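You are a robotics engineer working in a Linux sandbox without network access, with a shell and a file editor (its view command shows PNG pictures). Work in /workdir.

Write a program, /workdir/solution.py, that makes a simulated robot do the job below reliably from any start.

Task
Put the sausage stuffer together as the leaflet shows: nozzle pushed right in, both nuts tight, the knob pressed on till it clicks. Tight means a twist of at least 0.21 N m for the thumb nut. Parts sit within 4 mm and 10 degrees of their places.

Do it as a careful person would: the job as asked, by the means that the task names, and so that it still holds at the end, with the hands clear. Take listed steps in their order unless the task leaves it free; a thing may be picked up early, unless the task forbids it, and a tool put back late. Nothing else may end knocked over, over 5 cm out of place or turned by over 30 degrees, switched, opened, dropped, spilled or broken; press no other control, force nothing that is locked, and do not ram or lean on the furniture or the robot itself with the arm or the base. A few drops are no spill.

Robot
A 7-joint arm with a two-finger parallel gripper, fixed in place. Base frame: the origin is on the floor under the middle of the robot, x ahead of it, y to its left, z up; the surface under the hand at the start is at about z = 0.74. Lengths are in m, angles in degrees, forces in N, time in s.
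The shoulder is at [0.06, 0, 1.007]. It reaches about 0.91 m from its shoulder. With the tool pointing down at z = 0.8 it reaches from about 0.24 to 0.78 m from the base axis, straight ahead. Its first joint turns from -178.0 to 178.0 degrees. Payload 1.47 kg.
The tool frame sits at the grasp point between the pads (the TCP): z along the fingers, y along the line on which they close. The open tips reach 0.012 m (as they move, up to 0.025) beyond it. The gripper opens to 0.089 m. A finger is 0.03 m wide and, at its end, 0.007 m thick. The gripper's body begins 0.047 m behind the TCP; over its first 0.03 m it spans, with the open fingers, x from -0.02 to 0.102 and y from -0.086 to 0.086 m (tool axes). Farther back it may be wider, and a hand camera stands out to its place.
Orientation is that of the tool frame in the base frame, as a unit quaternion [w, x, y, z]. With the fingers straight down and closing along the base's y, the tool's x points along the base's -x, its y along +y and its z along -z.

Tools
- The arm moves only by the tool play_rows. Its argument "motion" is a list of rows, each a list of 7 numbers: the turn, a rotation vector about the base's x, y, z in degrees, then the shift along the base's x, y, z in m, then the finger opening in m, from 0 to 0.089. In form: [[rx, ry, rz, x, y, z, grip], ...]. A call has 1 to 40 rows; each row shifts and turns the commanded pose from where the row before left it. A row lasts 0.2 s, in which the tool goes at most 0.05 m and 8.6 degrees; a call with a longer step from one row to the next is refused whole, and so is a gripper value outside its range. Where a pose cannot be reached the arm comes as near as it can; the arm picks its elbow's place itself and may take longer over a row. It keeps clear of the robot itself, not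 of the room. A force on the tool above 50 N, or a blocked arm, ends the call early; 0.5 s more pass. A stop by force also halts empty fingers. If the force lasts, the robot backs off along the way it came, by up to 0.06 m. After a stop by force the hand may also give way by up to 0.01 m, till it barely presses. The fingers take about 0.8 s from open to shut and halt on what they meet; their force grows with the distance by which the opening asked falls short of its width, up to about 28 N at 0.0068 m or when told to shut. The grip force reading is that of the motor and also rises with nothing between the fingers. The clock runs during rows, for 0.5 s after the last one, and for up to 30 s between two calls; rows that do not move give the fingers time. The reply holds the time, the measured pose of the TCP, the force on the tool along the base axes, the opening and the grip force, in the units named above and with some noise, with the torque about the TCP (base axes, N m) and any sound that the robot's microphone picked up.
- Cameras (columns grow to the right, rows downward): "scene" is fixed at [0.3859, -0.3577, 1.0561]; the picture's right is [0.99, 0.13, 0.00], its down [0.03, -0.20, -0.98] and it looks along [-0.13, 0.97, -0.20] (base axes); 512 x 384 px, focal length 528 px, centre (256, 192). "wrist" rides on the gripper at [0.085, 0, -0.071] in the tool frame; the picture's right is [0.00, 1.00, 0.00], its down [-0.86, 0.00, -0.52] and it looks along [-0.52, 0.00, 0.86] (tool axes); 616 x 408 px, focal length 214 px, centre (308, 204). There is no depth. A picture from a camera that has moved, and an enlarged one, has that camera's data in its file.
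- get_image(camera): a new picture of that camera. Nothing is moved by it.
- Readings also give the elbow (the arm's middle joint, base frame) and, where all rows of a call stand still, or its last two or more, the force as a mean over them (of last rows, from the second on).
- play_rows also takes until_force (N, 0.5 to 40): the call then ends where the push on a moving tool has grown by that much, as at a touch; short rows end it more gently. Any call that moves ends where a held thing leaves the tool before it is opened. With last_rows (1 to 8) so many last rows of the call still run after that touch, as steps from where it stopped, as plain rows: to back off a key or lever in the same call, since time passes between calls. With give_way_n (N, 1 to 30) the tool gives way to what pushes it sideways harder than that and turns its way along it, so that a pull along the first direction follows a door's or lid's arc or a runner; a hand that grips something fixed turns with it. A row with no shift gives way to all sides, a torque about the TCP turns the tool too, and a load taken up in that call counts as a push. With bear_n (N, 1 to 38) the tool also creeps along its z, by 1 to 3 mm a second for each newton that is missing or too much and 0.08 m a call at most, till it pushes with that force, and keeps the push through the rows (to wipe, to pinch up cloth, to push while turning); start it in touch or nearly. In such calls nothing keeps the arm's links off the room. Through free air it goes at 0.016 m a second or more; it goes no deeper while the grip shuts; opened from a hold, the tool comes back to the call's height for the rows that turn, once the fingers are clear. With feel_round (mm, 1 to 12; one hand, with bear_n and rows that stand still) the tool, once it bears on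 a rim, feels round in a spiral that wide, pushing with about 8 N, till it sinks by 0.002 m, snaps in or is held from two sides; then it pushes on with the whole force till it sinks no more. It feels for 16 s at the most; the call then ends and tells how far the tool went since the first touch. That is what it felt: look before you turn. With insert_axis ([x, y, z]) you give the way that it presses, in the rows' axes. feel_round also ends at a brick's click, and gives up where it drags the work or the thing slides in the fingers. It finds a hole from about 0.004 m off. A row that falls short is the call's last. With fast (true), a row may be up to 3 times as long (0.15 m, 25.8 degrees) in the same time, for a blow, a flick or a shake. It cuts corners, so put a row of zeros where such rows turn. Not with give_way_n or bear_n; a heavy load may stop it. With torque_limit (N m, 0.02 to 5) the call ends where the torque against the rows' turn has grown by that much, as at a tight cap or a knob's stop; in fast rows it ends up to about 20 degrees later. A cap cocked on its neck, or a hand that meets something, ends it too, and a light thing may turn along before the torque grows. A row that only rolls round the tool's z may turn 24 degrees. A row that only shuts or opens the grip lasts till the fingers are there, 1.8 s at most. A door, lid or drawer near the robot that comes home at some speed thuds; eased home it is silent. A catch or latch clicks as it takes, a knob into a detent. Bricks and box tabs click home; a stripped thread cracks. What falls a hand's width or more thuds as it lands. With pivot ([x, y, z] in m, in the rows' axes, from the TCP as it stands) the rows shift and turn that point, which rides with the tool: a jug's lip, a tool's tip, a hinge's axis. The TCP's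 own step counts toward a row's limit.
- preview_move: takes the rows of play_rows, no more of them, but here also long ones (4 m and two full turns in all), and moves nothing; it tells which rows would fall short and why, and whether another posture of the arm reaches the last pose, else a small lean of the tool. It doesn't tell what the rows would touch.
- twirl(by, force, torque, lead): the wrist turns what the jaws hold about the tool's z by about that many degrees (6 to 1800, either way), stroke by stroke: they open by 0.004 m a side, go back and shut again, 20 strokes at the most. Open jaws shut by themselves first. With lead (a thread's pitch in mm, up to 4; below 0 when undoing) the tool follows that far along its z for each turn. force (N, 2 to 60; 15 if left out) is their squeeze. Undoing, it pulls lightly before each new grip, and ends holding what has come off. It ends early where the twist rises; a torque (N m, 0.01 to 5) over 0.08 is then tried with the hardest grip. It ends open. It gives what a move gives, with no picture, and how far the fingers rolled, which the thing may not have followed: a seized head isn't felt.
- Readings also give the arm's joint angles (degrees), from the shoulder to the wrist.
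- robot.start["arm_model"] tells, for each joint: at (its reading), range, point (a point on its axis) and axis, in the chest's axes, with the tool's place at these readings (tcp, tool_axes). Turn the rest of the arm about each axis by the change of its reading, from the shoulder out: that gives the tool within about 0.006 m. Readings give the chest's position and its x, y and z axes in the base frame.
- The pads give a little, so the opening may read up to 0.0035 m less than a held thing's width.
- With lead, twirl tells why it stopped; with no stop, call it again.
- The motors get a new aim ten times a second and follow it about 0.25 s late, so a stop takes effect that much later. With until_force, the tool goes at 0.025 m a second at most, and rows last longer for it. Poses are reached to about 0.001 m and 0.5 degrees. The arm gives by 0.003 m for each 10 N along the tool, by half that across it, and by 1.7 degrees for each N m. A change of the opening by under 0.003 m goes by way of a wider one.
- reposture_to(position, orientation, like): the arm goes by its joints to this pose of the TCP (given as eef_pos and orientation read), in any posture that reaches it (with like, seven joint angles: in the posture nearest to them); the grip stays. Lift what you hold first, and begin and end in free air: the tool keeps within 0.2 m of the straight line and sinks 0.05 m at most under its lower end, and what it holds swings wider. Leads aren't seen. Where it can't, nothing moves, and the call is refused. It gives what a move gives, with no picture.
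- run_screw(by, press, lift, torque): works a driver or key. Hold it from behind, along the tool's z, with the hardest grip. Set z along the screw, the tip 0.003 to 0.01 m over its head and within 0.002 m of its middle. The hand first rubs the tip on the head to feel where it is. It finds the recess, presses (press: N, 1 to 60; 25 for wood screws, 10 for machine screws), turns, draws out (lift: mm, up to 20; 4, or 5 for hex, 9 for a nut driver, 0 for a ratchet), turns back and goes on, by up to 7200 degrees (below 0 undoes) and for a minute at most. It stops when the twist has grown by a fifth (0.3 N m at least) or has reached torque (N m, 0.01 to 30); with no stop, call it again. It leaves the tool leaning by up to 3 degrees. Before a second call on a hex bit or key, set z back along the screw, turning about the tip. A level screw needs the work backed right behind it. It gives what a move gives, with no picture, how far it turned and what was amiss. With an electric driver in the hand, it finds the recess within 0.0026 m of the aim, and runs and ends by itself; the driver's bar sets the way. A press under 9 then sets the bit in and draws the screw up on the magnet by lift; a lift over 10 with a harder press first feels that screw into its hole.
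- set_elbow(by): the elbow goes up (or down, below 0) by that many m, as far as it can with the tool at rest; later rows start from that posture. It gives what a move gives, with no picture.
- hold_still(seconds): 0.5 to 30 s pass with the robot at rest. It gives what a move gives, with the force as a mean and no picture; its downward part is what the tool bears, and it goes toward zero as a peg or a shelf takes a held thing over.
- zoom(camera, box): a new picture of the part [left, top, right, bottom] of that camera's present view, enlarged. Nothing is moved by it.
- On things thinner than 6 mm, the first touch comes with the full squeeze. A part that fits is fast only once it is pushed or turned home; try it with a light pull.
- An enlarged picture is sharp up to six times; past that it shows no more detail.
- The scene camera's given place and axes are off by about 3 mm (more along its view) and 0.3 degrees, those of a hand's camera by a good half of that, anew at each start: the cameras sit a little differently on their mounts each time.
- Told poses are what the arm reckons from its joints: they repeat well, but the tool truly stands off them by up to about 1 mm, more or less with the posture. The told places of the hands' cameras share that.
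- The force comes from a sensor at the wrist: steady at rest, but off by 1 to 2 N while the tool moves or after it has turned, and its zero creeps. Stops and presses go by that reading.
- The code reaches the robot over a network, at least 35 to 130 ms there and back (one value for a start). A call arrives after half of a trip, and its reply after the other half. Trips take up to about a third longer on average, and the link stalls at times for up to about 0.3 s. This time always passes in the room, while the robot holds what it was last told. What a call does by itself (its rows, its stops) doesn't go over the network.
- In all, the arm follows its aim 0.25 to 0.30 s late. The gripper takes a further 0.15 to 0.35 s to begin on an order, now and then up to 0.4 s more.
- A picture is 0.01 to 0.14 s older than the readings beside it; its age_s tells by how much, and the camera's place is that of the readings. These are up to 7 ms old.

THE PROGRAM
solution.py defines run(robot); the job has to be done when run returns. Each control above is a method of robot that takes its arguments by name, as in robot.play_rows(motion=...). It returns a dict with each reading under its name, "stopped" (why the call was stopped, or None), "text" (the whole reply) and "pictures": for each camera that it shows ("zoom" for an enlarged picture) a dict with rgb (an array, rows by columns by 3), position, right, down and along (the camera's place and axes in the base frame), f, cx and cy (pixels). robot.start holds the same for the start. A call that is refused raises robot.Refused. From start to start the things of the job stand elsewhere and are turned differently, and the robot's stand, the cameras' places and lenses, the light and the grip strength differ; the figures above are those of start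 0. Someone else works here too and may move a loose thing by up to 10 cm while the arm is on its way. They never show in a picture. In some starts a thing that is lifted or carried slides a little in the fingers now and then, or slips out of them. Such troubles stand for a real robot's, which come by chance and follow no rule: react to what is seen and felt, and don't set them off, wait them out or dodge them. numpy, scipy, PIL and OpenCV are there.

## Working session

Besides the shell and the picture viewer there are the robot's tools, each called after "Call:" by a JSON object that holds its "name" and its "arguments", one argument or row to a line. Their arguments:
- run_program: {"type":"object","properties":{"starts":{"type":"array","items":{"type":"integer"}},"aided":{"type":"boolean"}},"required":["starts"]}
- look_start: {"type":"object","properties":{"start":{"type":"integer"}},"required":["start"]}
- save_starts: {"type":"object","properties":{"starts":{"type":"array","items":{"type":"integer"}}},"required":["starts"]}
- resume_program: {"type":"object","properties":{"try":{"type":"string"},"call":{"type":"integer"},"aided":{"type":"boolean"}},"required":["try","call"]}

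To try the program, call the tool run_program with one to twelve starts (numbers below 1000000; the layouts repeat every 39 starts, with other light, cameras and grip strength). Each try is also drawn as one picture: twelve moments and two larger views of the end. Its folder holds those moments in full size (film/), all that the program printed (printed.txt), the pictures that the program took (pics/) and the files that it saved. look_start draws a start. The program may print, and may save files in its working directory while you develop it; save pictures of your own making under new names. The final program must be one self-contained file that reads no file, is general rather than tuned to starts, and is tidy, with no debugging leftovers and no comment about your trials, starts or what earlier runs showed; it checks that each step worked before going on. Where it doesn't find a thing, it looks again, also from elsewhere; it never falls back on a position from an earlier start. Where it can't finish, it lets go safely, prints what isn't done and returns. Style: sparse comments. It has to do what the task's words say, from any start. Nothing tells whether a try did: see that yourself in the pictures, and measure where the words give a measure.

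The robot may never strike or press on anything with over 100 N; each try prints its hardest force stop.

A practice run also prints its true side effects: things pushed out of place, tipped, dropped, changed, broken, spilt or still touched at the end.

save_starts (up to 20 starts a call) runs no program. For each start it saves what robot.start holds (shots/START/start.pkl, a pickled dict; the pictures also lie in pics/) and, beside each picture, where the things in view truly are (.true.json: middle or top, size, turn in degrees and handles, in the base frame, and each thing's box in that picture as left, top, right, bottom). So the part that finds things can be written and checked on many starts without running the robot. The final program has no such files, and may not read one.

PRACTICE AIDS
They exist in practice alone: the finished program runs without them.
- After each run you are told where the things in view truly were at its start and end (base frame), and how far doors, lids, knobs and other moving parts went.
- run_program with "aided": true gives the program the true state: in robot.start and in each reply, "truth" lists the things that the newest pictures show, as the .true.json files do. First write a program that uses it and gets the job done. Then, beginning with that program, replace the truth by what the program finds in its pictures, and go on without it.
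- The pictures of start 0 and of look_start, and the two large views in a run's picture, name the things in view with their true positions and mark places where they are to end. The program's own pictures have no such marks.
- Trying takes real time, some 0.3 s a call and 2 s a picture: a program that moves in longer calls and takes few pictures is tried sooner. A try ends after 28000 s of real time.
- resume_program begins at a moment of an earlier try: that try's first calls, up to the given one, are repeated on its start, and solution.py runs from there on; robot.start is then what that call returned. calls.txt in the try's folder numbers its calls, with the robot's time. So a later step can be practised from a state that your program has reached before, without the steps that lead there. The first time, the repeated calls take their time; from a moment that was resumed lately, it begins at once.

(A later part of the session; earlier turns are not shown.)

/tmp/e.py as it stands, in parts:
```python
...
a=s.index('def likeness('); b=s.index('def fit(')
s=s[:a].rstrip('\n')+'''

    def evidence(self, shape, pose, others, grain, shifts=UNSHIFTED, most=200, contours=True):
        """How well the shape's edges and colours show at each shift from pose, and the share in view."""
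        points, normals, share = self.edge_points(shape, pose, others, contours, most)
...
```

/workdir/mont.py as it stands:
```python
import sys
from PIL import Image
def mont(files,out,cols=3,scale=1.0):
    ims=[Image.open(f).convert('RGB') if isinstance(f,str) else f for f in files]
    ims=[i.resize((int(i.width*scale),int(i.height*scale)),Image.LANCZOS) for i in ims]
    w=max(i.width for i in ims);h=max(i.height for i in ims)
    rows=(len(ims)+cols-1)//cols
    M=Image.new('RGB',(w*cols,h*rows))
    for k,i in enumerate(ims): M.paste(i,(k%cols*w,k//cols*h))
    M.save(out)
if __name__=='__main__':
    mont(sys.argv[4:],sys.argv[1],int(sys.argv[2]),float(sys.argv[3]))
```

```bash
cd /workdir; cat show.py; grep -v "pic wrist" runs/026_start51/log.txt | cut -c1-190 | sed -n '18,200p' | grep -v "overlook" | sed 's/ q=\[.*\] / /' | head -90
```

```text
import sys,pickle,glob
from PIL import Image
from mont import mont
# show.py out cols scale run:num,num ...
ims=[]
for a in sys.argv[4:]:
    r,ns=a.split(':')
    for n in ns.split(','):
        f=sorted(glob.glob(f'runs/{r}/v*.pkl'))[int(n)] if n[0]=='-' else f'runs/{r}/v{int(n):03d}.pkl'
        ims.append(Image.fromarray(pickle.load(open(f,'rb'))['pic']['rgb']))
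mont(ims,sys.argv[1],int(sys.argv[2]),float(sys.argv[3]))
  #22 go<travel<views_round t=92/268 p=[0.3144, -0.1185, 0.9747] F=[0.0, 0.4, 0.7] g=0.0888 
   @ piston studied 0.78 c=[ 315.2 -118.   837.5] tilt=0.0 yaw=0.0 ERR=[0.2 0.  0.5] true tilt=0 yaw=-109.0
   @ nozzle candidate 0.76 c=[435.1 309.9 772.5] tilt=90.3 yaw=-90.2 ERR=[-0.9 -0.1  1.5] true tilt=90 yaw=-90.0
   @ knob candidate 0.85 c=[ 352.5 -258.7  771. ] tilt=0.0 yaw=0.0 ERR=[-0.5  0.3  0. ] true tilt=0 yaw=116.0
   @ stop ring candidate 0.58 c=[305.4 219.4 763.8] tilt=2.9 yaw=-0.0 ERR=[-0.6  0.4  0.8] true tilt=0 yaw=159.0
  #24 go<travel<views_round t=103/291 p=[0.3049, 0.2196, 0.9743] F=[0.1, 0.9, 1.1] g=0.0888 
  #26 go<travel<views_round t=109/296 p=[0.3047, 0.22, 0.9745] F=[0.1, 0.5, 1.0] g=0.0888 
   @ stop ring studied 0.94 c=[305.8 219.4 762.9] tilt=0.0 yaw=-0.0 ERR=[-0.2  0.4 -0.1] true tilt=0 yaw=159.0
   @ first nut candidate 0.75 c=[ 313.9 -184.5  763. ] tilt=0.0 yaw=-0.0 ERR=[-0.1  0.5  0. ] true tilt=0 yaw=155.0
   @ second nut candidate 0.88 c=[ 378.9 -129.8  763. ] tilt=0.0 yaw=0.0 ERR=[-0.1  0.2  0. ] true tilt=0 yaw=-176.0
  #28 go<travel<take t=115/305 p=[0.3115, -0.0138, 0.8996] F=[-0.1, 0.5, 1.6] g=0.0779 
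   @ barrel refit 0.53 moved 0.2 c=[308.7  -2.8 809. ] tilt=0.0 yaw=-161.4 ERR=[ 0.7  0.2 -0. ] true tilt=0 yaw=-162.0
  #31 take<carry<bring t=116/311 p=[0.3117, -0.0136, 0.8997] F=[-0.1, 0.6, 1.7] g=0.0779 
  #32 feel<take<carry t=120/313 p=[0.3114, -0.013, 0.8448] F=[-0.3, 0.1, -0.2] g=0.0779 
  #33 grip<take<carry t=122/316 p=[0.3119, -0.0134, 0.8447] F=[0.4, 0.0, -0.4] g=0.0581 
   @ barrel gripped, 118 edges c=[308.5  -2.4 809. ] tilt=0.1 yaw=-161.4 ERR=[ 0.5 -0.4  0. ] true tilt=0 yaw=-162.0
  #35 nudge<lift<carry t=123/320 p=[0.3123, -0.0132, 0.8754] F=[0.2, 0.0, -2.3] g=0.0581 
   hold barrel 0.9 [-0.  0. -0.] [ 0. -0.  0.]
   @ barrel held c=[308.9  -2.2 839.7] tilt=0.1 yaw=-161.4 ERR=[ 0.9 -0.2  0.7] true tilt=0 yaw=-162.0
  #37 go<travel<insert t=130/340 p=[0.4706, 0.0403, 0.8922] F=[0.4, -0.5, -1.1] g=0.0228 stopped in row 15: the held thing left the tool; the commanded pose
  #38 grip<withdraw<attempt t=132/341 p=[0.4704, 0.0402, 0.8917] F=[0.0, -0.1, -0.9] g=0.0347 
  #39 nudge<withdraw<attempt t=134/343 p=[0.4702, 0.0403, 1.0562] F=[0.3, -0.5, -0.9] g=0.0347 
   @ barrel candidate 0.60 c=[467.4   7.1 825.4] tilt=67.2 yaw=-49.5 ERR=[-0.6  0.1 -0.6] true tilt=67 yaw=-50.0
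  #46 go<travel<views_round t=180/1129 p=[0.4688, 0.0123, 0.9745] F=[0.5, 0.1, -0.8] g=0.0347 
  #47 grip<views_round<study t=182/1131 p=[0.4688, 0.0124, 0.9745] F=[0.5, 0.2, -0.7] g=0.0881 
  #49 go<travel<views_round t=187/1134 p=[0.4685, 0.0123, 0.9744] F=[0.3, 0.1, -0.9] g=0.0881 
   @ barrel studied 0.65 c=[467.6   6.8 826.5] tilt=66.1 yaw=-49.5 ERR=[-0.4 -0.2  0.5] true tilt=67 yaw=-50.0
  #51 go<travel<take t=224/1219 p=[0.4298, -0.0349, 0.9086] F=[0.3, -0.4, -1.1] g=0.0403 
   @ barrel refit 0.75 moved 0.3 c=[467.6   6.7 826.2] tilt=65.9 yaw=-49.6 ERR=[-0.4 -0.3  0.2] true tilt=67 yaw=-50.0
  #54 take<carry<dislodge t=232/1243 p=[0.4299, -0.035, 0.9087] F=[0.5, -0.2, -1.0] g=0.0403 
  #55 feel<take<carry t=235/1246 p=[0.4303, -0.035, 0.861] F=[-0.1, 0.3, -0.1] g=0.0403 
  #56 grip<take<carry t=236/1248 p=[0.4301, -0.0348, 0.8612] F=[-1.0, 0.9, 0.6] g=0.0241 
   @ barrel gripped, 96 edges c=[467.6   6.7 826.2] tilt=65.9 yaw=-49.6 ERR=[ 0.6 -0.3  0.2] true tilt=67 yaw=-50.0
  #58 nudge<lift<carry t=238/1253 p=[0.4298, -0.0337, 0.8908] F=[-2.2, 1.5, -2.5] g=0.0228 
   hold barrel 0.39 [-0. -0.  0.] [ 0. -0.  0.]
   @ barrel held c=[467.3   7.6 855.5] tilt=66.1 yaw=-49.8 ERR=[4.3 0.6 8.5] true tilt=77 yaw=-45.0
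  #60 go<travel<insert t=249/1282 p=[0.4516, -0.3396, 0.8619] F=[0.1, -0.1, -2.7] g=0.0228 
   hold barrel 0.53 [ 0.  -5.5  0.8] [-7.6  0.5  3.9]
   @ barrel held c=[ 507.8 -319.8  826.3] tilt=61.5 yaw=-78.6 ERR=[6.8 0.2 8.3] true tilt=77 yaw=-74.0
  #62 place_exactly<insert<_insert2 t=250/1284 p=[0.4512, -0.3413, 0.8622] F=[0.2, 0.0, -2.5] g=0.0228 
  #63 place_exactly<insert<_insert2 t=251/1286 p=[0.4511, -0.3403, 0.8632] F=[0.0, -0.1, -2.3] g=0.0228 
  #64 feel<slide_in<insert t=253/1290 p=[0.4518, -0.341, 0.8506] F=[-0.5, 0.3, 2.8] g=0.0228 
   short barrel -2.8
  #65 grip<release<carry t=255/1294 p=[0.4516, -0.341, 0.8507] F=[0.0, 0.2, -0.1] g=0.0446 
  #66 nudge<release<carry t=256/1295 p=[0.4518, -0.3412, 0.8853] F=[0.3, -0.1, -0.3] g=0.0446 
  #67 nudge<withdraw<attempt t=259/1297 p=[0.4512, -0.341, 1.0559] F=[0.0, -0.1, -0.6] g=0.0446 
   @ barrel candidate 0.65 c=[ 497.8 -321.7  794.3] tilt=87.8 yaw=105.8 ERR=[-2.2  4.3 -0.7] true tilt=90 yaw=-74.0
  #74 go<travel<views_round t=307/1360 p=[0.4975, -0.3248, 0.9749] F=[0.3, 0.5, 0.2] g=0.0446 
  #75 grip<views_round<study t=309/1362 p=[0.4975, -0.3246, 0.9749] F=[0.1, 0.3, -0.2] g=0.0881 
  #77 go<travel<views_round t=314/1367 p=[0.4975, -0.3246, 0.9746] F=[-0.2, 0.2, 0.4] g=0.0881 
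   @ barrel studied 0.67 c=[ 499.2 -326.2  795.2] tilt=89.0 yaw=-74.2 ERR=[-0.8 -0.2  0.2] true tilt=90 yaw=-74.0
  #79 go<travel<take t=332/1412 p=[0.5326, -0.3148, 0.8772] F=[0.0, 0.2, 0.9] g=0.0779 
   @ barrel refit 0.77 moved 0.3 c=[ 499.2 -326.1  795.5] tilt=89.2 yaw=-74.2 ERR=[-0.8 -0.1  0.5] true tilt=90 yaw=-74.0
   missing knob 0.19 0.85
  #82 go<travel<views_round t=336/1418 p=[0.3525, -0.258, 0.9752] F=[-0.2, 0.1, 0.6] g=0.0779 
  #83 grip<views_round<study t=337/1419 p=[0.3525, -0.258, 0.9752] F=[-0.1, 0.2, 0.5] g=0.0881 
  #85 go<travel<views_round t=342/1423 p=[0.3517, -0.2582, 0.975] F=[0.1, -0.3, -0.3] g=0.0881 
   @ knob studied 0.90 c=[ 353.1 -259.   771. ] tilt=0.0 yaw=-0.0 ERR=[ 0.1 -0.   0. ] true tilt=0 yaw=116.0
  #87 go<travel<take t=350/1433 p=[0.5324, -0.3144, 0.8774] F=[-0.2, 0.0, 0.9] g=0.0779 
   @ barrel refit 0.78 moved 0.1 c=[ 499.2 -326.2  795.5] tilt=89.3 yaw=-74.2 ERR=[-0.8 -0.2  0.5] true tilt=90 yaw=-74.0
  #89 take<carry<bring t=352/1435 p=[0.5327, -0.3144, 0.8777] F=[0.0, -0.2, 1.1] g=0.0779 
  #90 feel<take<carry t=357/1439 p=[0.5327, -0.3148, 0.7857] F=[0.0, 0.4, -0.2] g=0.0779 
  #91 grip<take<carry t=359/1442 p=[0.5329, -0.3147, 0.786] F=[0.1, 0.5, 0.2] g=0.0571 
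   @ barrel gripped, 47 edges c=[ 499.  -325.5  795.5] tilt=89.3 yaw=-74.3 ERR=[0.  0.5 0.5] true tilt=90 yaw=-74.0
  #93 nudge<lift<carry t=360/1447 p=[0.5331, -0.3147, 0.8161] F=[-0.2, 0.3, -2.2] g=0.0571 
   hold barrel 0.92 [-0. -0.  0.] [-0. -0.  0.]
   @ barrel held c=[ 499.2 -325.5  825.5] tilt=89.1 yaw=-74.3 ERR=[0.2 0.5 0.5] true tilt=90 yaw=-74.0
  #95 go<travel<insert t=367/1463 p=[0.5174, -0.3174, 0.8687] F=[-0.4, 1.3, -2.4] g=0.0571  out of reach, approached as far as the arm can: row 17 (row
  #96 go<travel<insert t=373/1470 p=[0.5178, -0.3175, 1.1323] F=[-0.4, 0.4, -2.2] g=0.0571 
  #97 feel<withdraw t=382/1480 p=[0.5178, -0.317, 0.9722] F=[-0.4, -0.2, -1.9] g=0.0571 
  #98 feel<withdraw t=390/1489 p=[0.5181, -0.3174, 0.8259] F=[0.3, 0.2, -2.6] g=0.0571 stopped in row 39: the force on the tool changed by as much as was
  #99 grip<withdraw t=391/1491 p=[0.518, -0.3175, 0.826] F=[0.2, 0.4, -0.2] g=0.0683 
  #100 nudge<withdraw t=394/1493 p=[0.5172, -0.3175, 1.0565] F=[0.4, 0.0, -0.5] g=0.0683 
```

View /workdir/runs/026_start51/film.png

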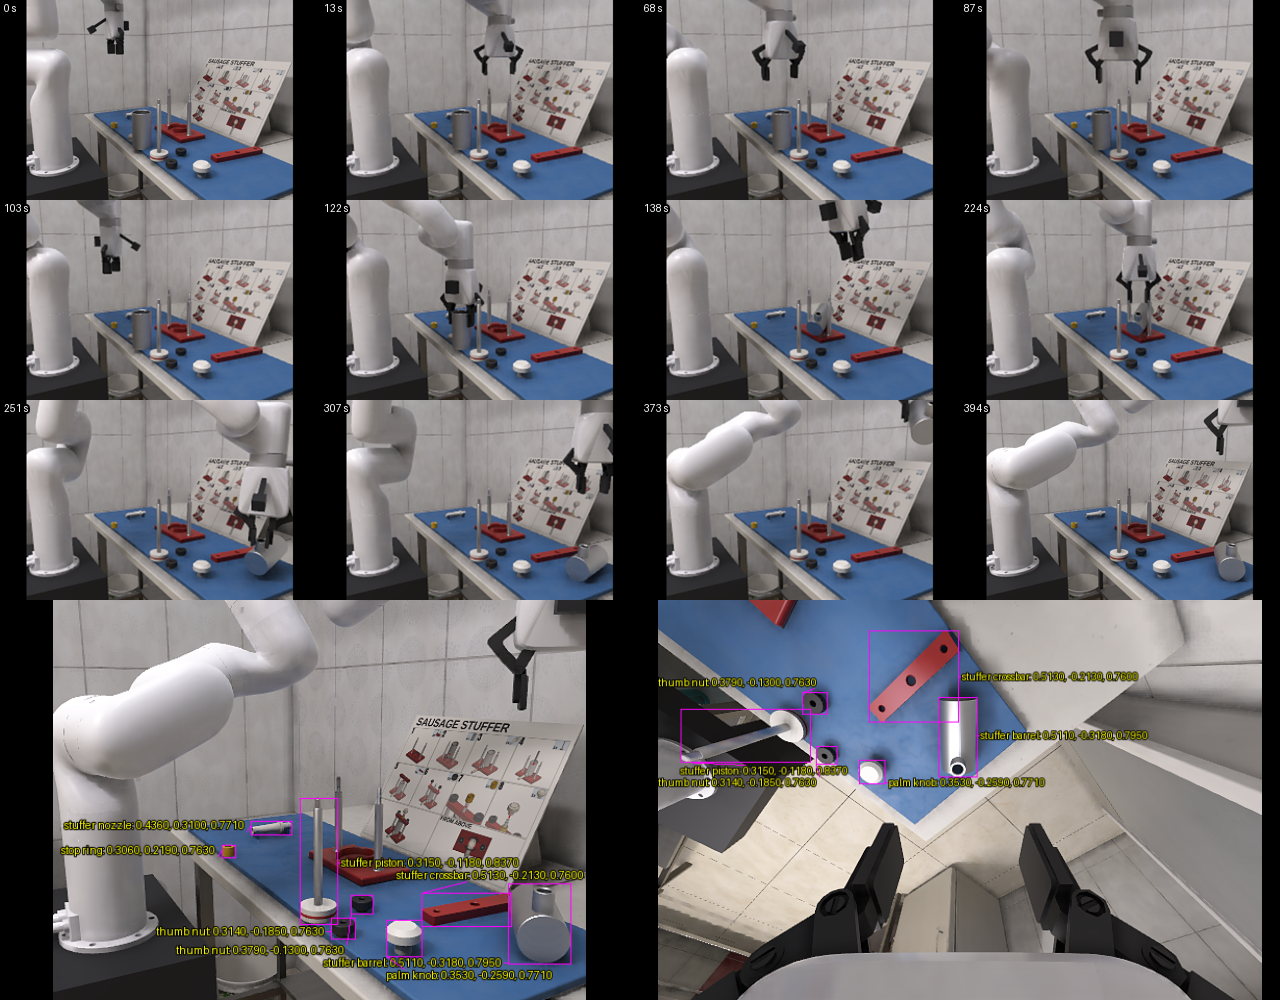

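```bash
cd /workdir && grep -A1 "#9[0-7] " runs/026_start51/log.txt | grep -v "pic\|@\|--" | cut -c1-520; grep -h "out of reach" runs/02[256]*/log.txt runs/019*/log.txt | cut -c1-400 | head -20; grep -c "repose" runs/026*/log.txt
```

```text
  #90 feel<take<carry t=357/1439 p=[0.5327, -0.3148, 0.7857] F=[0.0, 0.4, -0.2] g=0.0779 q=[-170, -69, 118, 73, 32, 84, -62] 
  #91 grip<take<carry t=359/1442 p=[0.5329, -0.3147, 0.786] F=[0.1, 0.5, 0.2] g=0.0571 q=[-170, -69, 118, 73, 32, 84, -62] 
  #93 nudge<lift<carry t=360/1447 p=[0.5331, -0.3147, 0.8161] F=[-0.2, 0.3, -2.2] g=0.0571 q=[-169, -66, 117, 73, 31, 86, -63] 
   hold barrel 0.92 [-0. -0.  0.] [-0. -0.  0.]
  #95 go<travel<insert t=367/1463 p=[0.5174, -0.3174, 0.8687] F=[-0.4, 1.3, -2.4] g=0.0571 q=[-175, -78, 88, 101, 108, 124, -134]  out of reach, approached as far as the arm can: row 17 (row 17: joint 1 at its end (1 is at the shoulder); short by 0.003 m and 3.0 degrees)
  #96 go<travel<insert t=373/1470 p=[0.5178, -0.3175, 1.1323] F=[-0.4, 0.4, -2.2] g=0.0571 q=[-175, -59, 68, 58, 72, 123, -112] 
  #97 feel<withdraw t=382/1480 p=[0.5178, -0.317, 0.9722] F=[-0.4, -0.2, -1.9] g=0.0571 q=[-161, -76, 71, 89, 76, 108, -122] 
  #98 feel<withdraw t=390/1489 p=[0.5181, -0.3174, 0.8259] F=[0.3, 0.2, -2.6] g=0.0571 q=[-156, -88, 82, 100, 86, 97, -124] stopped in row 39: the force on the tool changed by as much as was ask
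  #95 go<travel<insert t=367/1463 p=[0.5174, -0.3174, 0.8687] F=[-0.4, 1.3, -2.4] g=0.0571 q=[-175, -78, 88, 101, 108, 124, -134]  out of reach, approached as far as the arm can: row 17 (row 17: joint 1 at its end (1 is at the shoulder); short by 0.003 m and 3.0 degrees)
runs/026_start41/log.txt:3
runs/026_start42/log.txt:1
runs/026_start43/log.txt:2
runs/026_start46/log.txt:3
runs/026_start48/log.txt:3
runs/026_start49/log.txt:9
runs/026_start50/log.txt:6
runs/026_start51/log.txt:1
runs/026_start53/log.txt:6
runs/026_start54/log.txt:2
```

```bash
cd /workdir && grep "q=" runs/026_start51/log.txt | sed -n '28,62p' | sed 's/ F=.*q=/ q=/' | cut -c1-140; grep -h "grip<take" runs/02[256]*/log.txt runs/019*/log.txt | grep -o "q=\[.*\]" | tr -d 'q=[],' | awk '{a=$3<0?-$3:$3; b=int(a/15)*15; h[b]++} END{for(k in h) print k,h[k]}' | sort -n | tr '\n' ';'
```

```text
  #49 go<travel<views_round t=187/1134 p=[0.4685, 0.0123, 0.9744] q=[0, -12, 1, 128, 0, 63, -80] 
  #51 go<travel<take t=224/1219 p=[0.4298, -0.0349, 0.9086] q=[-27, -16, 21, 142, 7, 53, 106] 
  #54 take<carry<dislodge t=232/1243 p=[0.4299, -0.035, 0.9087] q=[-27, -16, 21, 142, 7, 53, 106] 
  #55 feel<take<carry t=235/1246 p=[0.4303, -0.035, 0.861] q=[-27, -10, 22, 146, 6, 43, 107] 
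  #56 grip<take<carry t=236/1248 p=[0.4301, -0.0348, 0.8612] q=[-27, -10, 22, 146, 6, 44, 107] 
  #58 nudge<lift<carry t=238/1253 p=[0.4298, -0.0337, 0.8908] q=[-27, -13, 21, 143, 6, 50, 106] 
  #60 go<travel<insert t=249/1282 p=[0.4516, -0.3396, 0.8619] q=[-46, 17, 5, 114, -2, 50, 107] 
  #62 place_exactly<insert<_insert2 t=250/1284 p=[0.4512, -0.3413, 0.8622] q=[-43, 18, 4, 112, -8, 52, 111] 
  #63 place_exactly<insert<_insert2 t=251/1286 p=[0.4511, -0.3403, 0.8632] q=[-43, 17, 4, 112, -8, 53, 111] 
  #64 feel<slide_in<insert t=253/1290 p=[0.4518, -0.341, 0.8506] q=[-43, 19, 4, 113, -8, 51, 112] 
  #65 grip<release<carry t=255/1294 p=[0.4516, -0.341, 0.8507] q=[-43, 19, 4, 113, -8, 51, 112] 
  #66 nudge<release<carry t=256/1295 p=[0.4518, -0.3412, 0.8853] q=[-43, 16, 4, 111, -7, 56, 111] 
  #67 nudge<withdraw<attempt t=259/1297 p=[0.4512, -0.341, 1.0559] q=[-41, 10, 2, 90, -5, 82, 108] 
  #68 go<travel<overlook t=264/1301 p=[0.4085, -0.2086, 1.05] q=[-26, -25, -8, 131, 6, 61, -36] 
  #70 go<travel<overlook t=268/1305 p=[0.4083, 0.041, 1.05] q=[-16, -40, 18, 141, 13, 63, -4] 
  #72 go<travel<overlook t=272/1308 p=[0.4073, 0.2916, 1.05] q=[-16, -24, 52, 121, 12, 62, 31] 
  #74 go<travel<views_round t=307/1360 p=[0.4975, -0.3248, 0.9749] q=[-66, 17, 34, 98, -10, 69, 87] 
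  #75 grip<views_round<study t=309/1362 p=[0.4975, -0.3246, 0.9749] q=[-66, 17, 34, 98, -10, 69, 87] 
  #77 go<travel<views_round t=314/1367 p=[0.4975, -0.3246, 0.9746] q=[-85, 24, 58, 97, -21, 71, -66] 
  #79 go<travel<take t=332/1412 p=[0.5326, -0.3148, 0.8772] q=[-48, 49, 39, 68, -43, 99, -25] 
  #82 go<travel<views_round t=336/1418 p=[0.3525, -0.258, 0.9752] q=[-85, -20, 39, 131, 14, 65, -92] 
  #83 grip<views_round<study t=337/1419 p=[0.3525, -0.258, 0.9752] q=[-85, -20, 39, 131, 14, 65, -92] 
  #85 go<travel<views_round t=342/1423 p=[0.3517, -0.2582, 0.975] q=[-116, -39, 62, 129, 35, 75, 50] 
  #87 go<travel<take t=350/1433 p=[0.5324, -0.3144, 0.8774] q=[-170, -62, 115, 69, 28, 93, -63] 
  #89 take<carry<bring t=352/1435 p=[0.5327, -0.3144, 0.8777] q=[-170, -62, 115, 69, 28, 93, -63] 
  #90 feel<take<carry t=357/1439 p=[0.5327, -0.3148, 0.7857] q=[-170, -69, 118, 73, 32, 84, -62] 
  #91 grip<take<carry t=359/1442 p=[0.5329, -0.3147, 0.786] q=[-170, -69, 118, 73, 32, 84, -62] 
  #93 nudge<lift<carry t=360/1447 p=[0.5331, -0.3147, 0.8161] q=[-169, -66, 117, 73, 31, 86, -63] 
  #95 go<travel<insert t=367/1463 p=[0.5174, -0.3174, 0.8687] q=[-175, -78, 88, 101, 108, 124, -134]  out of reach, approached as far as the
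  #96 go<travel<insert t=373/1470 p=[0.5178, -0.3175, 1.1323] q=[-175, -59, 68, 58, 72, 123, -112] 
  #97 feel<withdraw t=382/1480 p=[0.5178, -0.317, 0.9722] q=[-161, -76, 71, 89, 76, 108, -122] 
  #98 feel<withdraw t=390/1489 p=[0.5181, -0.3174, 0.8259] q=[-156, -88, 82, 100, 86, 97, -124] stopped in row 39: the force on the tool cha
  #99 grip<withdraw t=391/1491 p=[0.518, -0.3175, 0.826] q=[-156, -87, 83, 100, 86, 97, -124] 
  #100 nudge<withdraw t=394/1493 p=[0.5172, -0.3175, 1.0565] q=[-166, -67, 69, 77, 71, 114, -118] 
```

```bash
cd /workdir && for r in 43 46 48 50 53; do echo "=== $r"; grep -v "pic wrist" runs/026_start$r/log.txt | sed 's/ q=\[[^]]*\]//' | cut -c1-175 | awk '/^DROP/{buf=""} {buf=buf"\n"$0} END{print buf}' | grep -v "overlook\|views_round" | head -$([ $r = 46 ] && echo 48 || echo 22); done
```

```text
=== 43

DROP barrel
  #30 _insert2<carry<bring t=98/251 p=[0.3462, 0.545, 0.9406] F=[-0.3, -0.5, 0.0] g=0.0773 
  #31 nudge<withdraw<carry t=100/253 p=[0.3462, 0.5445, 1.0608] F=[-0.3, -0.1, 0.0] g=0.0773 
   @ frame assembly 0.62 0.72 c=[346.6 544.3 830.5] tilt=0.0 yaw=-45.1 ERR=[0.6 0.3 0.5] true tilt=0 yaw=-45.0
   verify barrel [5.2 3.4 0.1] [-5.5  6.3 -1.8] 0.23
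   @ barrel verified c=[336.3 537.6 820.6] tilt=6.2 yaw=-44.9 ERR=[ 1.3  6.6 -6.4] true tilt=22 yaw=-42.0
  #37 nudge<withdraw<attempt t=112/264 p=[0.3385, 0.5367, 1.0603] F=[-0.2, -0.5, 0.0] g=0.0886 
   @ barrel candidate 0.48 c=[489.  619.1 784.9] tilt=116.7 yaw=-146.8 ERR=[154.   88.1 -42.1] true tilt=22 yaw=-42.0
   @ barrel studied 0.39 c=[479.6 624.2 802.5] tilt=17.5 yaw=-44.7 ERR=[144.6  93.2 -24.5] true tilt=22 yaw=-42.0
   @ barrel candidate 0.48 c=[489.  619.1 784.9] tilt=116.7 yaw=-146.8 ERR=[154.   88.1 -42.1] true tilt=22 yaw=-42.0
   @ barrel candidate 0.51 c=[569.2 543.6 761.3] tilt=87.1 yaw=29.6 ERR=[234.2  12.6 -65.7] true tilt=22 yaw=-42.0
   @ barrel studied 0.40 c=[581.3 524.5 795.4] tilt=12.8 yaw=-54.8 ERR=[246.3  -6.5 -31.6] true tilt=22 yaw=-42.0
   @ barrel candidate 0.46 c=[345.3 763.5 768.4] tilt=86.1 yaw=24.8 ERR=[ 10.3 232.5 -58.6] true tilt=22 yaw=-42.0
   @ barrel studied 0.30 c=[356.6 759.1 781.2] tilt=110.8 yaw=-82.7 ERR=[ 21.6 228.1 -45.8] true tilt=22 yaw=-42.0
   @ barrel candidate 0.42 c=[487.2 623.3 766.2] tilt=94.3 yaw=-155.4 ERR=[152.2  92.3 -60.8] true tilt=22 yaw=-42.0
   @ barrel studied 0.38 c=[473.1 630.  799.2] tilt=13.8 yaw=-34.8 ERR=[138.1  99.  -27.8] true tilt=22 yaw=-42.0
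   @ barrel candidate 0.42 c=[416.2 684.7 794. ] tilt=41.3 yaw=-60.3 ERR=[ 81.2 153.7 -33. ] true tilt=22 yaw=-42.0
   @ barrel studied 0.34 c=[408.8 683.  775.7] tilt=109.8 yaw=-142.1 ERR=[ 73.8 152.  -51.3] true tilt=22 yaw=-42.0
   @ barrel candidate 0.38 c=[354.7 523.2 814.9] tilt=100.0 yaw=-108.9 ERR=[ 19.7  -7.8 -12.1] true tilt=22 yaw=-42.0
   @ barrel studied 0.15 c=[341.5 539.2 818.1] tilt=93.2 yaw=-168.2 ERR=[ 6.5  8.2 -8.9] true tilt=22 yaw=-42.0
   @ barrel candidate 0.36 c=[783.8 280.6 767.9] tilt=93.5 yaw=-7.6 ERR=[ 448.8 -250.4  -59.1] true tilt=22 yaw=-42.0
=== 46

DROP crossbar
  #179 _insert2<carry<bring t=523/1320 p=[0.3988, 0.4304, 0.9015] F=[0.0, 0.4, -0.1] g=0.0496  heard: thud
  #180 nudge<withdraw<attempt t=526/1322 p=[0.3987, 0.4299, 1.0571] F=[-0.1, 0.6, -0.2] g=0.0496 
   @ crossbar candidate 0.91 c=[427.5 406.5 759.9] tilt=2.5 yaw=95.4 ERR=[ 0.5 -0.5 -0.1] true tilt=0 yaw=95.0
   @ crossbar studied 0.91 c=[426.9 406.5 760.5] tilt=0.0 yaw=95.5 ERR=[-0.1 -0.5  0.5] true tilt=0 yaw=95.0
  #192 go<travel<take t=556/1358 p=[0.4268, 0.4048, 0.81] F=[-0.5, 0.2, 0.0] g=0.0496 
   @ crossbar refit 0.97 moved 0.3 c=[427.  406.8 760.5] tilt=0.0 yaw=95.5 ERR=[-0.  -0.2  0.5] true tilt=0 yaw=95.0
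  #195 take<carry<bring t=557/1361 p=[0.427, 0.4054, 0.8097] F=[-0.1, 0.4, 0.1] g=0.0496 
  #196 feel<take<carry t=559/1363 p=[0.4269, 0.4048, 0.7807] F=[-0.2, -0.1, 0.3] g=0.0496 
  #197 grip<take<carry t=561/1365 p=[0.4264, 0.4055, 0.7806] F=[0.0, -0.5, -0.1] g=0.0301 
   @ crossbar gripped, 116 edges c=[426.3 406.7 760.5] tilt=0.1 yaw=95.6 ERR=[ 0.3 -1.3 -0.5] true tilt=0 yaw=95.0
  #199 nudge<lift<carry t=563/1368 p=[0.4271, 0.4048, 0.8113] F=[-0.1, 0.0, -1.6] g=0.0301 
   hold crossbar 0.89 [-0. -0. -0.] [ 0.  0. -0.]
   @ crossbar held c=[427.  406.  791.2] tilt=0.1 yaw=95.6 ERR=[ 0.  -1.   0.2] true tilt=0 yaw=95.0
  #201 go<travel<insert t=568/1377 p=[0.3877, 0.4493, 0.9288] F=[-1.6, 0.3, -0.2] g=0.0 stopped in row 12: the held thing left the tool; the commanded pose is
  #202 grip<withdraw<attempt t=569/1377 p=[0.3895, 0.4483, 0.928] F=[-0.1, 0.1, 0.4] g=0.0121 
  #203 nudge<withdraw<attempt t=572/1379 p=[0.3892, 0.448, 1.059] F=[-0.3, 0.5, -0.3] g=0.0121 
   @ crossbar candidate 0.73 c=[426.1 435.9 767.1] tilt=89.0 yaw=100.5 ERR=[ 0.1 -0.1 -1.9] true tilt=90 yaw=100.0
   @ crossbar studied 0.74 c=[425.4 435.7 769.5] tilt=89.9 yaw=-79.6 ERR=[-0.6 -0.3  0.5] true tilt=90 yaw=100.0
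  #217 go<travel<take t=616/1438 p=[0.4258, 0.4351, 0.8292] F=[-0.2, -0.1, 0.3] g=0.0329 
   @ crossbar refit 0.91 moved 0.2 c=[425.4 435.9 769.6] tilt=89.7 yaw=-79.6 ERR=[-0.6 -0.1  0.6] true tilt=90 yaw=100.0
  #220 take<carry<dislodge t=620/1444 p=[0.4259, 0.4353, 0.8296] F=[-0.2, 0.0, 0.3] g=0.0329 
  #221 feel<take<carry t=623/1447 p=[0.4258, 0.4354, 0.7813] F=[0.4, 0.0, -0.1] g=0.0329 
  #222 grip<take<carry t=624/1450 p=[0.4258, 0.4353, 0.7813] F=[-0.1, -0.1, -0.1] g=0.0133 
   @ crossbar gripped, 56 edges c=[425.4 435.9 769.6] tilt=89.7 yaw=-79.6 ERR=[-0.6 -0.1  0.6] true tilt=90 yaw=100.0
  #224 nudge<lift<carry t=626/1454 p=[0.4254, 0.4356, 0.8119] F=[-0.1, -0.2, -1.8] g=0.0133 
   hold crossbar 0.95 [-0. -0. -0.] [ 0. -0.  0.]
   @ crossbar held c=[425.  436.1 800.2] tilt=89.7 yaw=-79.6 ERR=[0.  0.1 0.2] true tilt=90 yaw=100.0
  #226 go<travel<insert t=631/1466 p=[0.465, 0.3239, 0.7956] F=[-0.1, 0.2, -1.8] g=0.0127 
   hold crossbar 0.96 [ 0.  0. -0.] [0. 0. 0.]
   @ crossbar held c=[464.8 324.6 783.9] tilt=89.6 yaw=-94.5 ERR=[-0.2 -0.4  0.9] true tilt=90 yaw=86.0
  #228 place_exactly<insert<_insert2 t=632/1469 p=[0.4651, 0.3242, 0.7904] F=[0.1, 0.2, -1.3] g=0.0127 
  #229 feel<slide_in<insert t=634/1473 p=[0.4656, 0.3245, 0.7814] F=[-0.1, 0.1, -0.2] g=0.0127 stopped in row 8: the force on the tool changed by as much as was aske
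   short crossbar 0.3
  #230 grip<release<carry t=636/1474 p=[0.4656, 0.3245, 0.7813] F=[-0.4, 0.0, -0.2] g=0.0329 
  #231 nudge<release<carry t=637/1475 p=[0.465, 0.324, 0.8249] F=[-0.1, -0.3, -0.7] g=0.0329 
  #232 nudge<withdraw<attempt t=640/1478 p=[0.4649, 0.3245, 1.06] F=[-0.2, -0.2, -0.8] g=0.0329 
   @ crossbar candidate 0.80 c=[465.5 325.4 769.6] tilt=91.6 yaw=-94.3 ERR=[-0.5  0.4  0.6] true tilt=90 yaw=86.0
   @ crossbar studied 0.80 c=[465.6 325.2 769.9] tilt=89.8 yaw=-94.3 ERR=[-0.4  0.2  0.9] true tilt=90 yaw=86.0
  #244 go<travel<take t=677/1519 p=[0.4652, 0.3251, 0.8299] F=[0.3, -0.3, -0.2] g=0.0332 
   @ crossbar refit 0.91 moved 0.2 c=[465.6 325.2 770.1] tilt=89.7 yaw=-94.3 ERR=[-0.4  0.2  1.1] true tilt=90 yaw=86.0
  #247 take<carry<dislodge t=681/1526 p=[0.4653, 0.3251, 0.8303] F=[0.3, -0.3, -0.3] g=0.0332 
  #248 feel<take<carry t=684/1529 p=[0.4653, 0.3247, 0.7824] F=[-0.5, 0.3, 0.0] g=0.0332 
  #249 grip<take<carry t=685/1531 p=[0.4652, 0.3247, 0.7824] F=[-1.0, -0.6, 0.9] g=0.0127 
   @ crossbar gripped, 56 edges c=[465.6 325.2 770.1] tilt=89.7 yaw=-94.3 ERR=[0.6 0.2 1.1] true tilt=90 yaw=86.0
  #251 feel<lift<carry t=687/1534 p=[0.4652, 0.3248, 0.797] F=[0.0, 0.1, -1.7] g=0.0127 
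   hold crossbar 1.0 [-0.  0.  0.] [ 0.  0. -0.]
=== 48

DROP first nut
  #198 _insert2<carry<bring t=478/911 p=[0.3548, 0.3907, 0.9503] F=[0.2, 0.0, -0.2] g=0.0504 
  #199 nudge<withdraw<carry t=480/912 p=[0.355, 0.3914, 1.0599] F=[0.4, 0.2, 0.3] g=0.05  heard: thud
   @ frame assembly 0.98 0.19 c=[311.6 438.5 830.5] tilt=0.0 yaw=-45.1 ERR=[0.6 0.5 0.5] true tilt=0 yaw=-45.0
   verify first nut [11.2 10.3 -1.7] [-3.5  1.8  4.8] 0.02
   @ first nut verified c=[354.9 393.2 913.5] tilt=15.2 yaw=-0.9 ERR=[ -4.1 167.2 150.5] true tilt=0 yaw=-3.0
  #205 nudge<withdraw<attempt t=495/924 p=[0.3547, 0.3925, 1.0595] F=[0.1, -0.1, -0.1] g=0.0886 
   @ first nut candidate 0.33 c=[ 17.9 852.  751.2] tilt=46.9 yaw=-159.8 ERR=[-341.1  626.   -11.8] true tilt=0 yaw=-3.0
   @ first nut studied 0.00 none
   @ first nut candidate 0.31 c=[-81.  752.  751.1] tilt=51.9 yaw=-158.2 ERR=[-440.   526.   -11.9] true tilt=0 yaw=-3.0
   @ first nut studied 0.07 c=[-81.4 751.8 763. ] tilt=81.0 yaw=-130.1 ERR=[-440.4  525.8   -0. ] true tilt=0 yaw=-3.0
   @ first nut candidate 0.29 c=[414.7 113.4 763.1] tilt=49.0 yaw=-6.4 ERR=[ 5.570e+01 -1.126e+02  1.000e-01] true tilt=0 yaw=-3.0
   @ first nut studied 0.00 none
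   @ first nut candidate 0.28 c=[418.9 111.9 764.4] tilt=48.1 yaw=-34.7 ERR=[  59.9 -114.1    1.4] true tilt=0 yaw=-3.0
   @ first nut candidate 0.27 c=[420.3 111.2 763. ] tilt=50.2 yaw=-57.9 ERR=[  61.3 -114.8    0. ] true tilt=0 yaw=-3.0
   @ first nut studied 0.00 none
   @ first nut candidate 0.27 c=[377.8 541.9 772.2] tilt=115.4 yaw=-43.7 ERR=[ 18.8 315.9   9.2] true tilt=0 yaw=-3.0
   @ first nut studied 0.00 none
   @ first nut candidate 0.35 c=[387.1 533.1 770.7] tilt=116.8 yaw=-44.2 ERR=[ 28.1 307.1   7.7] true tilt=0 yaw=-3.0
   @ first nut studied 0.00 none
   @ first nut candidate 0.32 c=[360.7 572.7 751.6] tilt=60.2 yaw=136.2 ERR=[  1.7 346.7 -11.4] true tilt=0 yaw=-3.0
=== 50

DROP knob
  #466 _insert2<carry<bring t=1197/2175 p=[0.4377, 0.0734, 0.9855] F=[0.3, -0.3, -0.2] g=0.0619 
  #467 nudge<withdraw<attempt t=1198/2177 p=[0.4379, 0.0732, 1.0551] F=[0.1, 0.1, 0.1] g=0.0619 
   @ knob candidate 0.42 c=[586.7 142.7 767.3] tilt=114.0 yaw=-98.6 ERR=[ 145.7   77.7 -141.7] true tilt=4 yaw=86.0
   @ knob studied 0.31 c=[572.7 131.7 761. ] tilt=102.9 yaw=106.9 ERR=[ 131.7   66.7 -148. ] true tilt=4 yaw=86.0
   @ knob candidate 0.38 c=[564.9  46.9 761. ] tilt=105.2 yaw=-87.5 ERR=[ 123.9  -18.1 -148. ] true tilt=4 yaw=86.0
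   @ knob studied 0.35 c=[572.9  51.5 769.7] tilt=96.8 yaw=90.5 ERR=[ 131.9  -13.5 -139.3] true tilt=4 yaw=86.0
   @ knob candidate 0.38 c=[ 230.4 -160.4  756.8] tilt=63.0 yaw=-87.3 ERR=[-210.6 -225.4 -152.2] true tilt=4 yaw=86.0
   @ knob studied 0.30 c=[ 226.5 -152.8  766.7] tilt=104.0 yaw=90.7 ERR=[-214.5 -217.8 -142.3] true tilt=4 yaw=86.0
   @ knob candidate 0.36 c=[ 232.6 -246.   756.1] tilt=67.4 yaw=-93.1 ERR=[-208.4 -311.  -152.9] true tilt=4 yaw=86.0
   @ knob studied 0.36 c=[ 226.  -255.2  761.6] tilt=105.2 yaw=89.4 ERR=[-215.  -320.2 -147.4] true tilt=4 yaw=86.0
   @ knob candidate 0.36 c=[594.7  99.  757. ] tilt=0.0 yaw=0.0 ERR=[ 153.7   34.  -152. ] true tilt=4 yaw=86.0
   @ knob studied 0.29 c=[597.6  99.7 757.1] tilt=80.3 yaw=-85.7 ERR=[ 156.6   34.7 -151.9] true tilt=4 yaw=86.0
   @ knob candidate 0.45 c=[564.9  56.6 760.1] tilt=66.2 yaw=94.6 ERR=[ 123.9   -8.4 -148.9] true tilt=4 yaw=86.0
   @ knob studied 0.34 c=[572.1  44.  761.4] tilt=96.7 yaw=91.9 ERR=[ 131.1  -21.  -147.6] true tilt=4 yaw=86.0
   @ knob candidate 0.43 c=[567.8  66.6 755. ] tilt=59.6 yaw=79.5 ERR=[ 126.8    1.6 -154. ] true tilt=4 yaw=86.0
   @ knob candidate 0.43 c=[ 230.8 -329.7  758.9] tilt=65.6 yaw=-87.8 ERR=[-210.2 -394.7 -150.1] true tilt=4 yaw=86.0
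   @ knob studied 0.23 c=[ 232.7 -335.   753.8] tilt=92.4 yaw=-88.6 ERR=[-208.3 -400.  -155.2] true tilt=4 yaw=86.0
   @ knob candidate 0.42 c=[569.2 223.3 758.8] tilt=56.8 yaw=79.8 ERR=[ 128.2  158.3 -150.2] true tilt=4 yaw=86.0
   @ knob studied 0.22 c=[581.7 210.4 760.3] tilt=85.5 yaw=-98.2 ERR=[ 140.7  145.4 -148.7] true tilt=4 yaw=86.0
   @ knob candidate 0.42 c=[563.   17.5 763.6] tilt=116.0 yaw=-92.6 ERR=[ 122.   -47.5 -145.4] true tilt=4 yaw=86.0
=== 53

DROP crossbar
  #119 _insert2<carry<bring t=302/636 p=[0.3117, 0.4387, 0.9862] F=[0.1, 0.1, -0.3] g=0.0496 
  #120 nudge<withdraw<carry t=304/637 p=[0.3117, 0.4395, 1.0564] F=[-0.1, -0.1, 0.1] g=0.0496 
   @ frame assembly 0.84 0.43 c=[311.2 438.4 830.5] tilt=0.0 yaw=-45.0 ERR=[0.2 0.4 0.5] true tilt=0 yaw=-45.0
   verify crossbar [-6.7  6.5  2.4] [-2.2 -1.2  2.1] 0.11
   @ crossbar verified c=[309.7 438.1 887.5] tilt=9.3 yaw=137.4 ERR=[ -85.3 -109.9  134.5] true tilt=152 yaw=-45.0
  #126 nudge<withdraw<attempt t=317/649 p=[0.3122, 0.4381, 1.059] F=[0.1, 0.3, 0.1] g=0.0877 
   @ crossbar candidate 0.65 c=[394.9 548.9 745.7] tilt=13.4 yaw=135.3 ERR=[-0.1  0.9 -7.3] true tilt=152 yaw=-45.0
   @ crossbar studied 0.80 c=[394.1 547.3 752.6] tilt=15.8 yaw=-45.2 ERR=[-0.9 -0.7 -0.4] true tilt=152 yaw=-45.0
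  #137 grip<dislodge<choose t=352/710 p=[0.3957, 0.5489, 0.984] F=[0.1, 0.1, 0.1] g=0.0 
  #138 go<travel<dislodge t=358/715 p=[0.3959, 0.5464, 0.8079] F=[0.3, 0.6, 0.3] g=0.0 
  #139 feel<dislodge<choose t=361/718 p=[0.396, 0.5469, 0.7894] F=[-0.3, -0.3, -0.3] g=0.0 stopped in row 12: the force on the tool changed by as much as was ask
  #140 dislodge<choose<take t=364/722 p=[0.4158, 0.5289, 0.7772] F=[-2.2, 1.1, 6.4] g=0.0 
  #141 nudge<dislodge<choose t=366/725 p=[0.4164, 0.5252, 0.8129] F=[-0.2, -0.2, -0.1] g=0.0 
  #142 grip<withdraw<attempt t=367/726 p=[0.4164, 0.5253, 0.8129] F=[-0.2, -0.1, 0.0] g=0.0122 
  #143 nudge<withdraw<attempt t=370/729 p=[0.4167, 0.5254, 1.0531] F=[-0.4, -0.1, -0.1] g=0.0122 
   @ crossbar candidate 0.83 c=[412.3 532.1 745.2] tilt=13.5 yaw=134.5 ERR=[ 0.3 -0.9 -0.8] true tilt=180 yaw=-46.0
   @ crossbar studied 0.84 c=[412.3 532.3 746.5] tilt=0.0 yaw=134.0 ERR=[ 0.3 -0.7  0.5] true tilt=180 yaw=-46.0
  #158 grip<dislodge<choose t=412/796 p=[0.4126, 0.5322, 0.9844] F=[-0.4, -0.7, -0.2] g=0.0 
  #159 go<travel<dislodge t=415/800 p=[0.371, 0.5652, 0.7993] F=[-0.3, -1.1, 0.1] g=0.0 
  #160 feel<dislodge<choose t=419/803 p=[0.3715, 0.5652, 0.7796] F=[-0.4, -0.3, 0.6] g=0.0 stopped in row 13: the force on the tool changed by as much as was ask
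```

```bash
cd /workdir && ls runs/026_start43/film | tail -3; python3 - <<'E'
from PIL import Image
from mont import mont
ims=[Image.open(f'runs/026_start{r}/film.png').crop((0,600,1280,1000)) for r in (43,46,50,53)]
mont(ims,'tmp/a.png',1,1)
E
```

```text
09_431s.png
10_506s.png
11_589s.png
```

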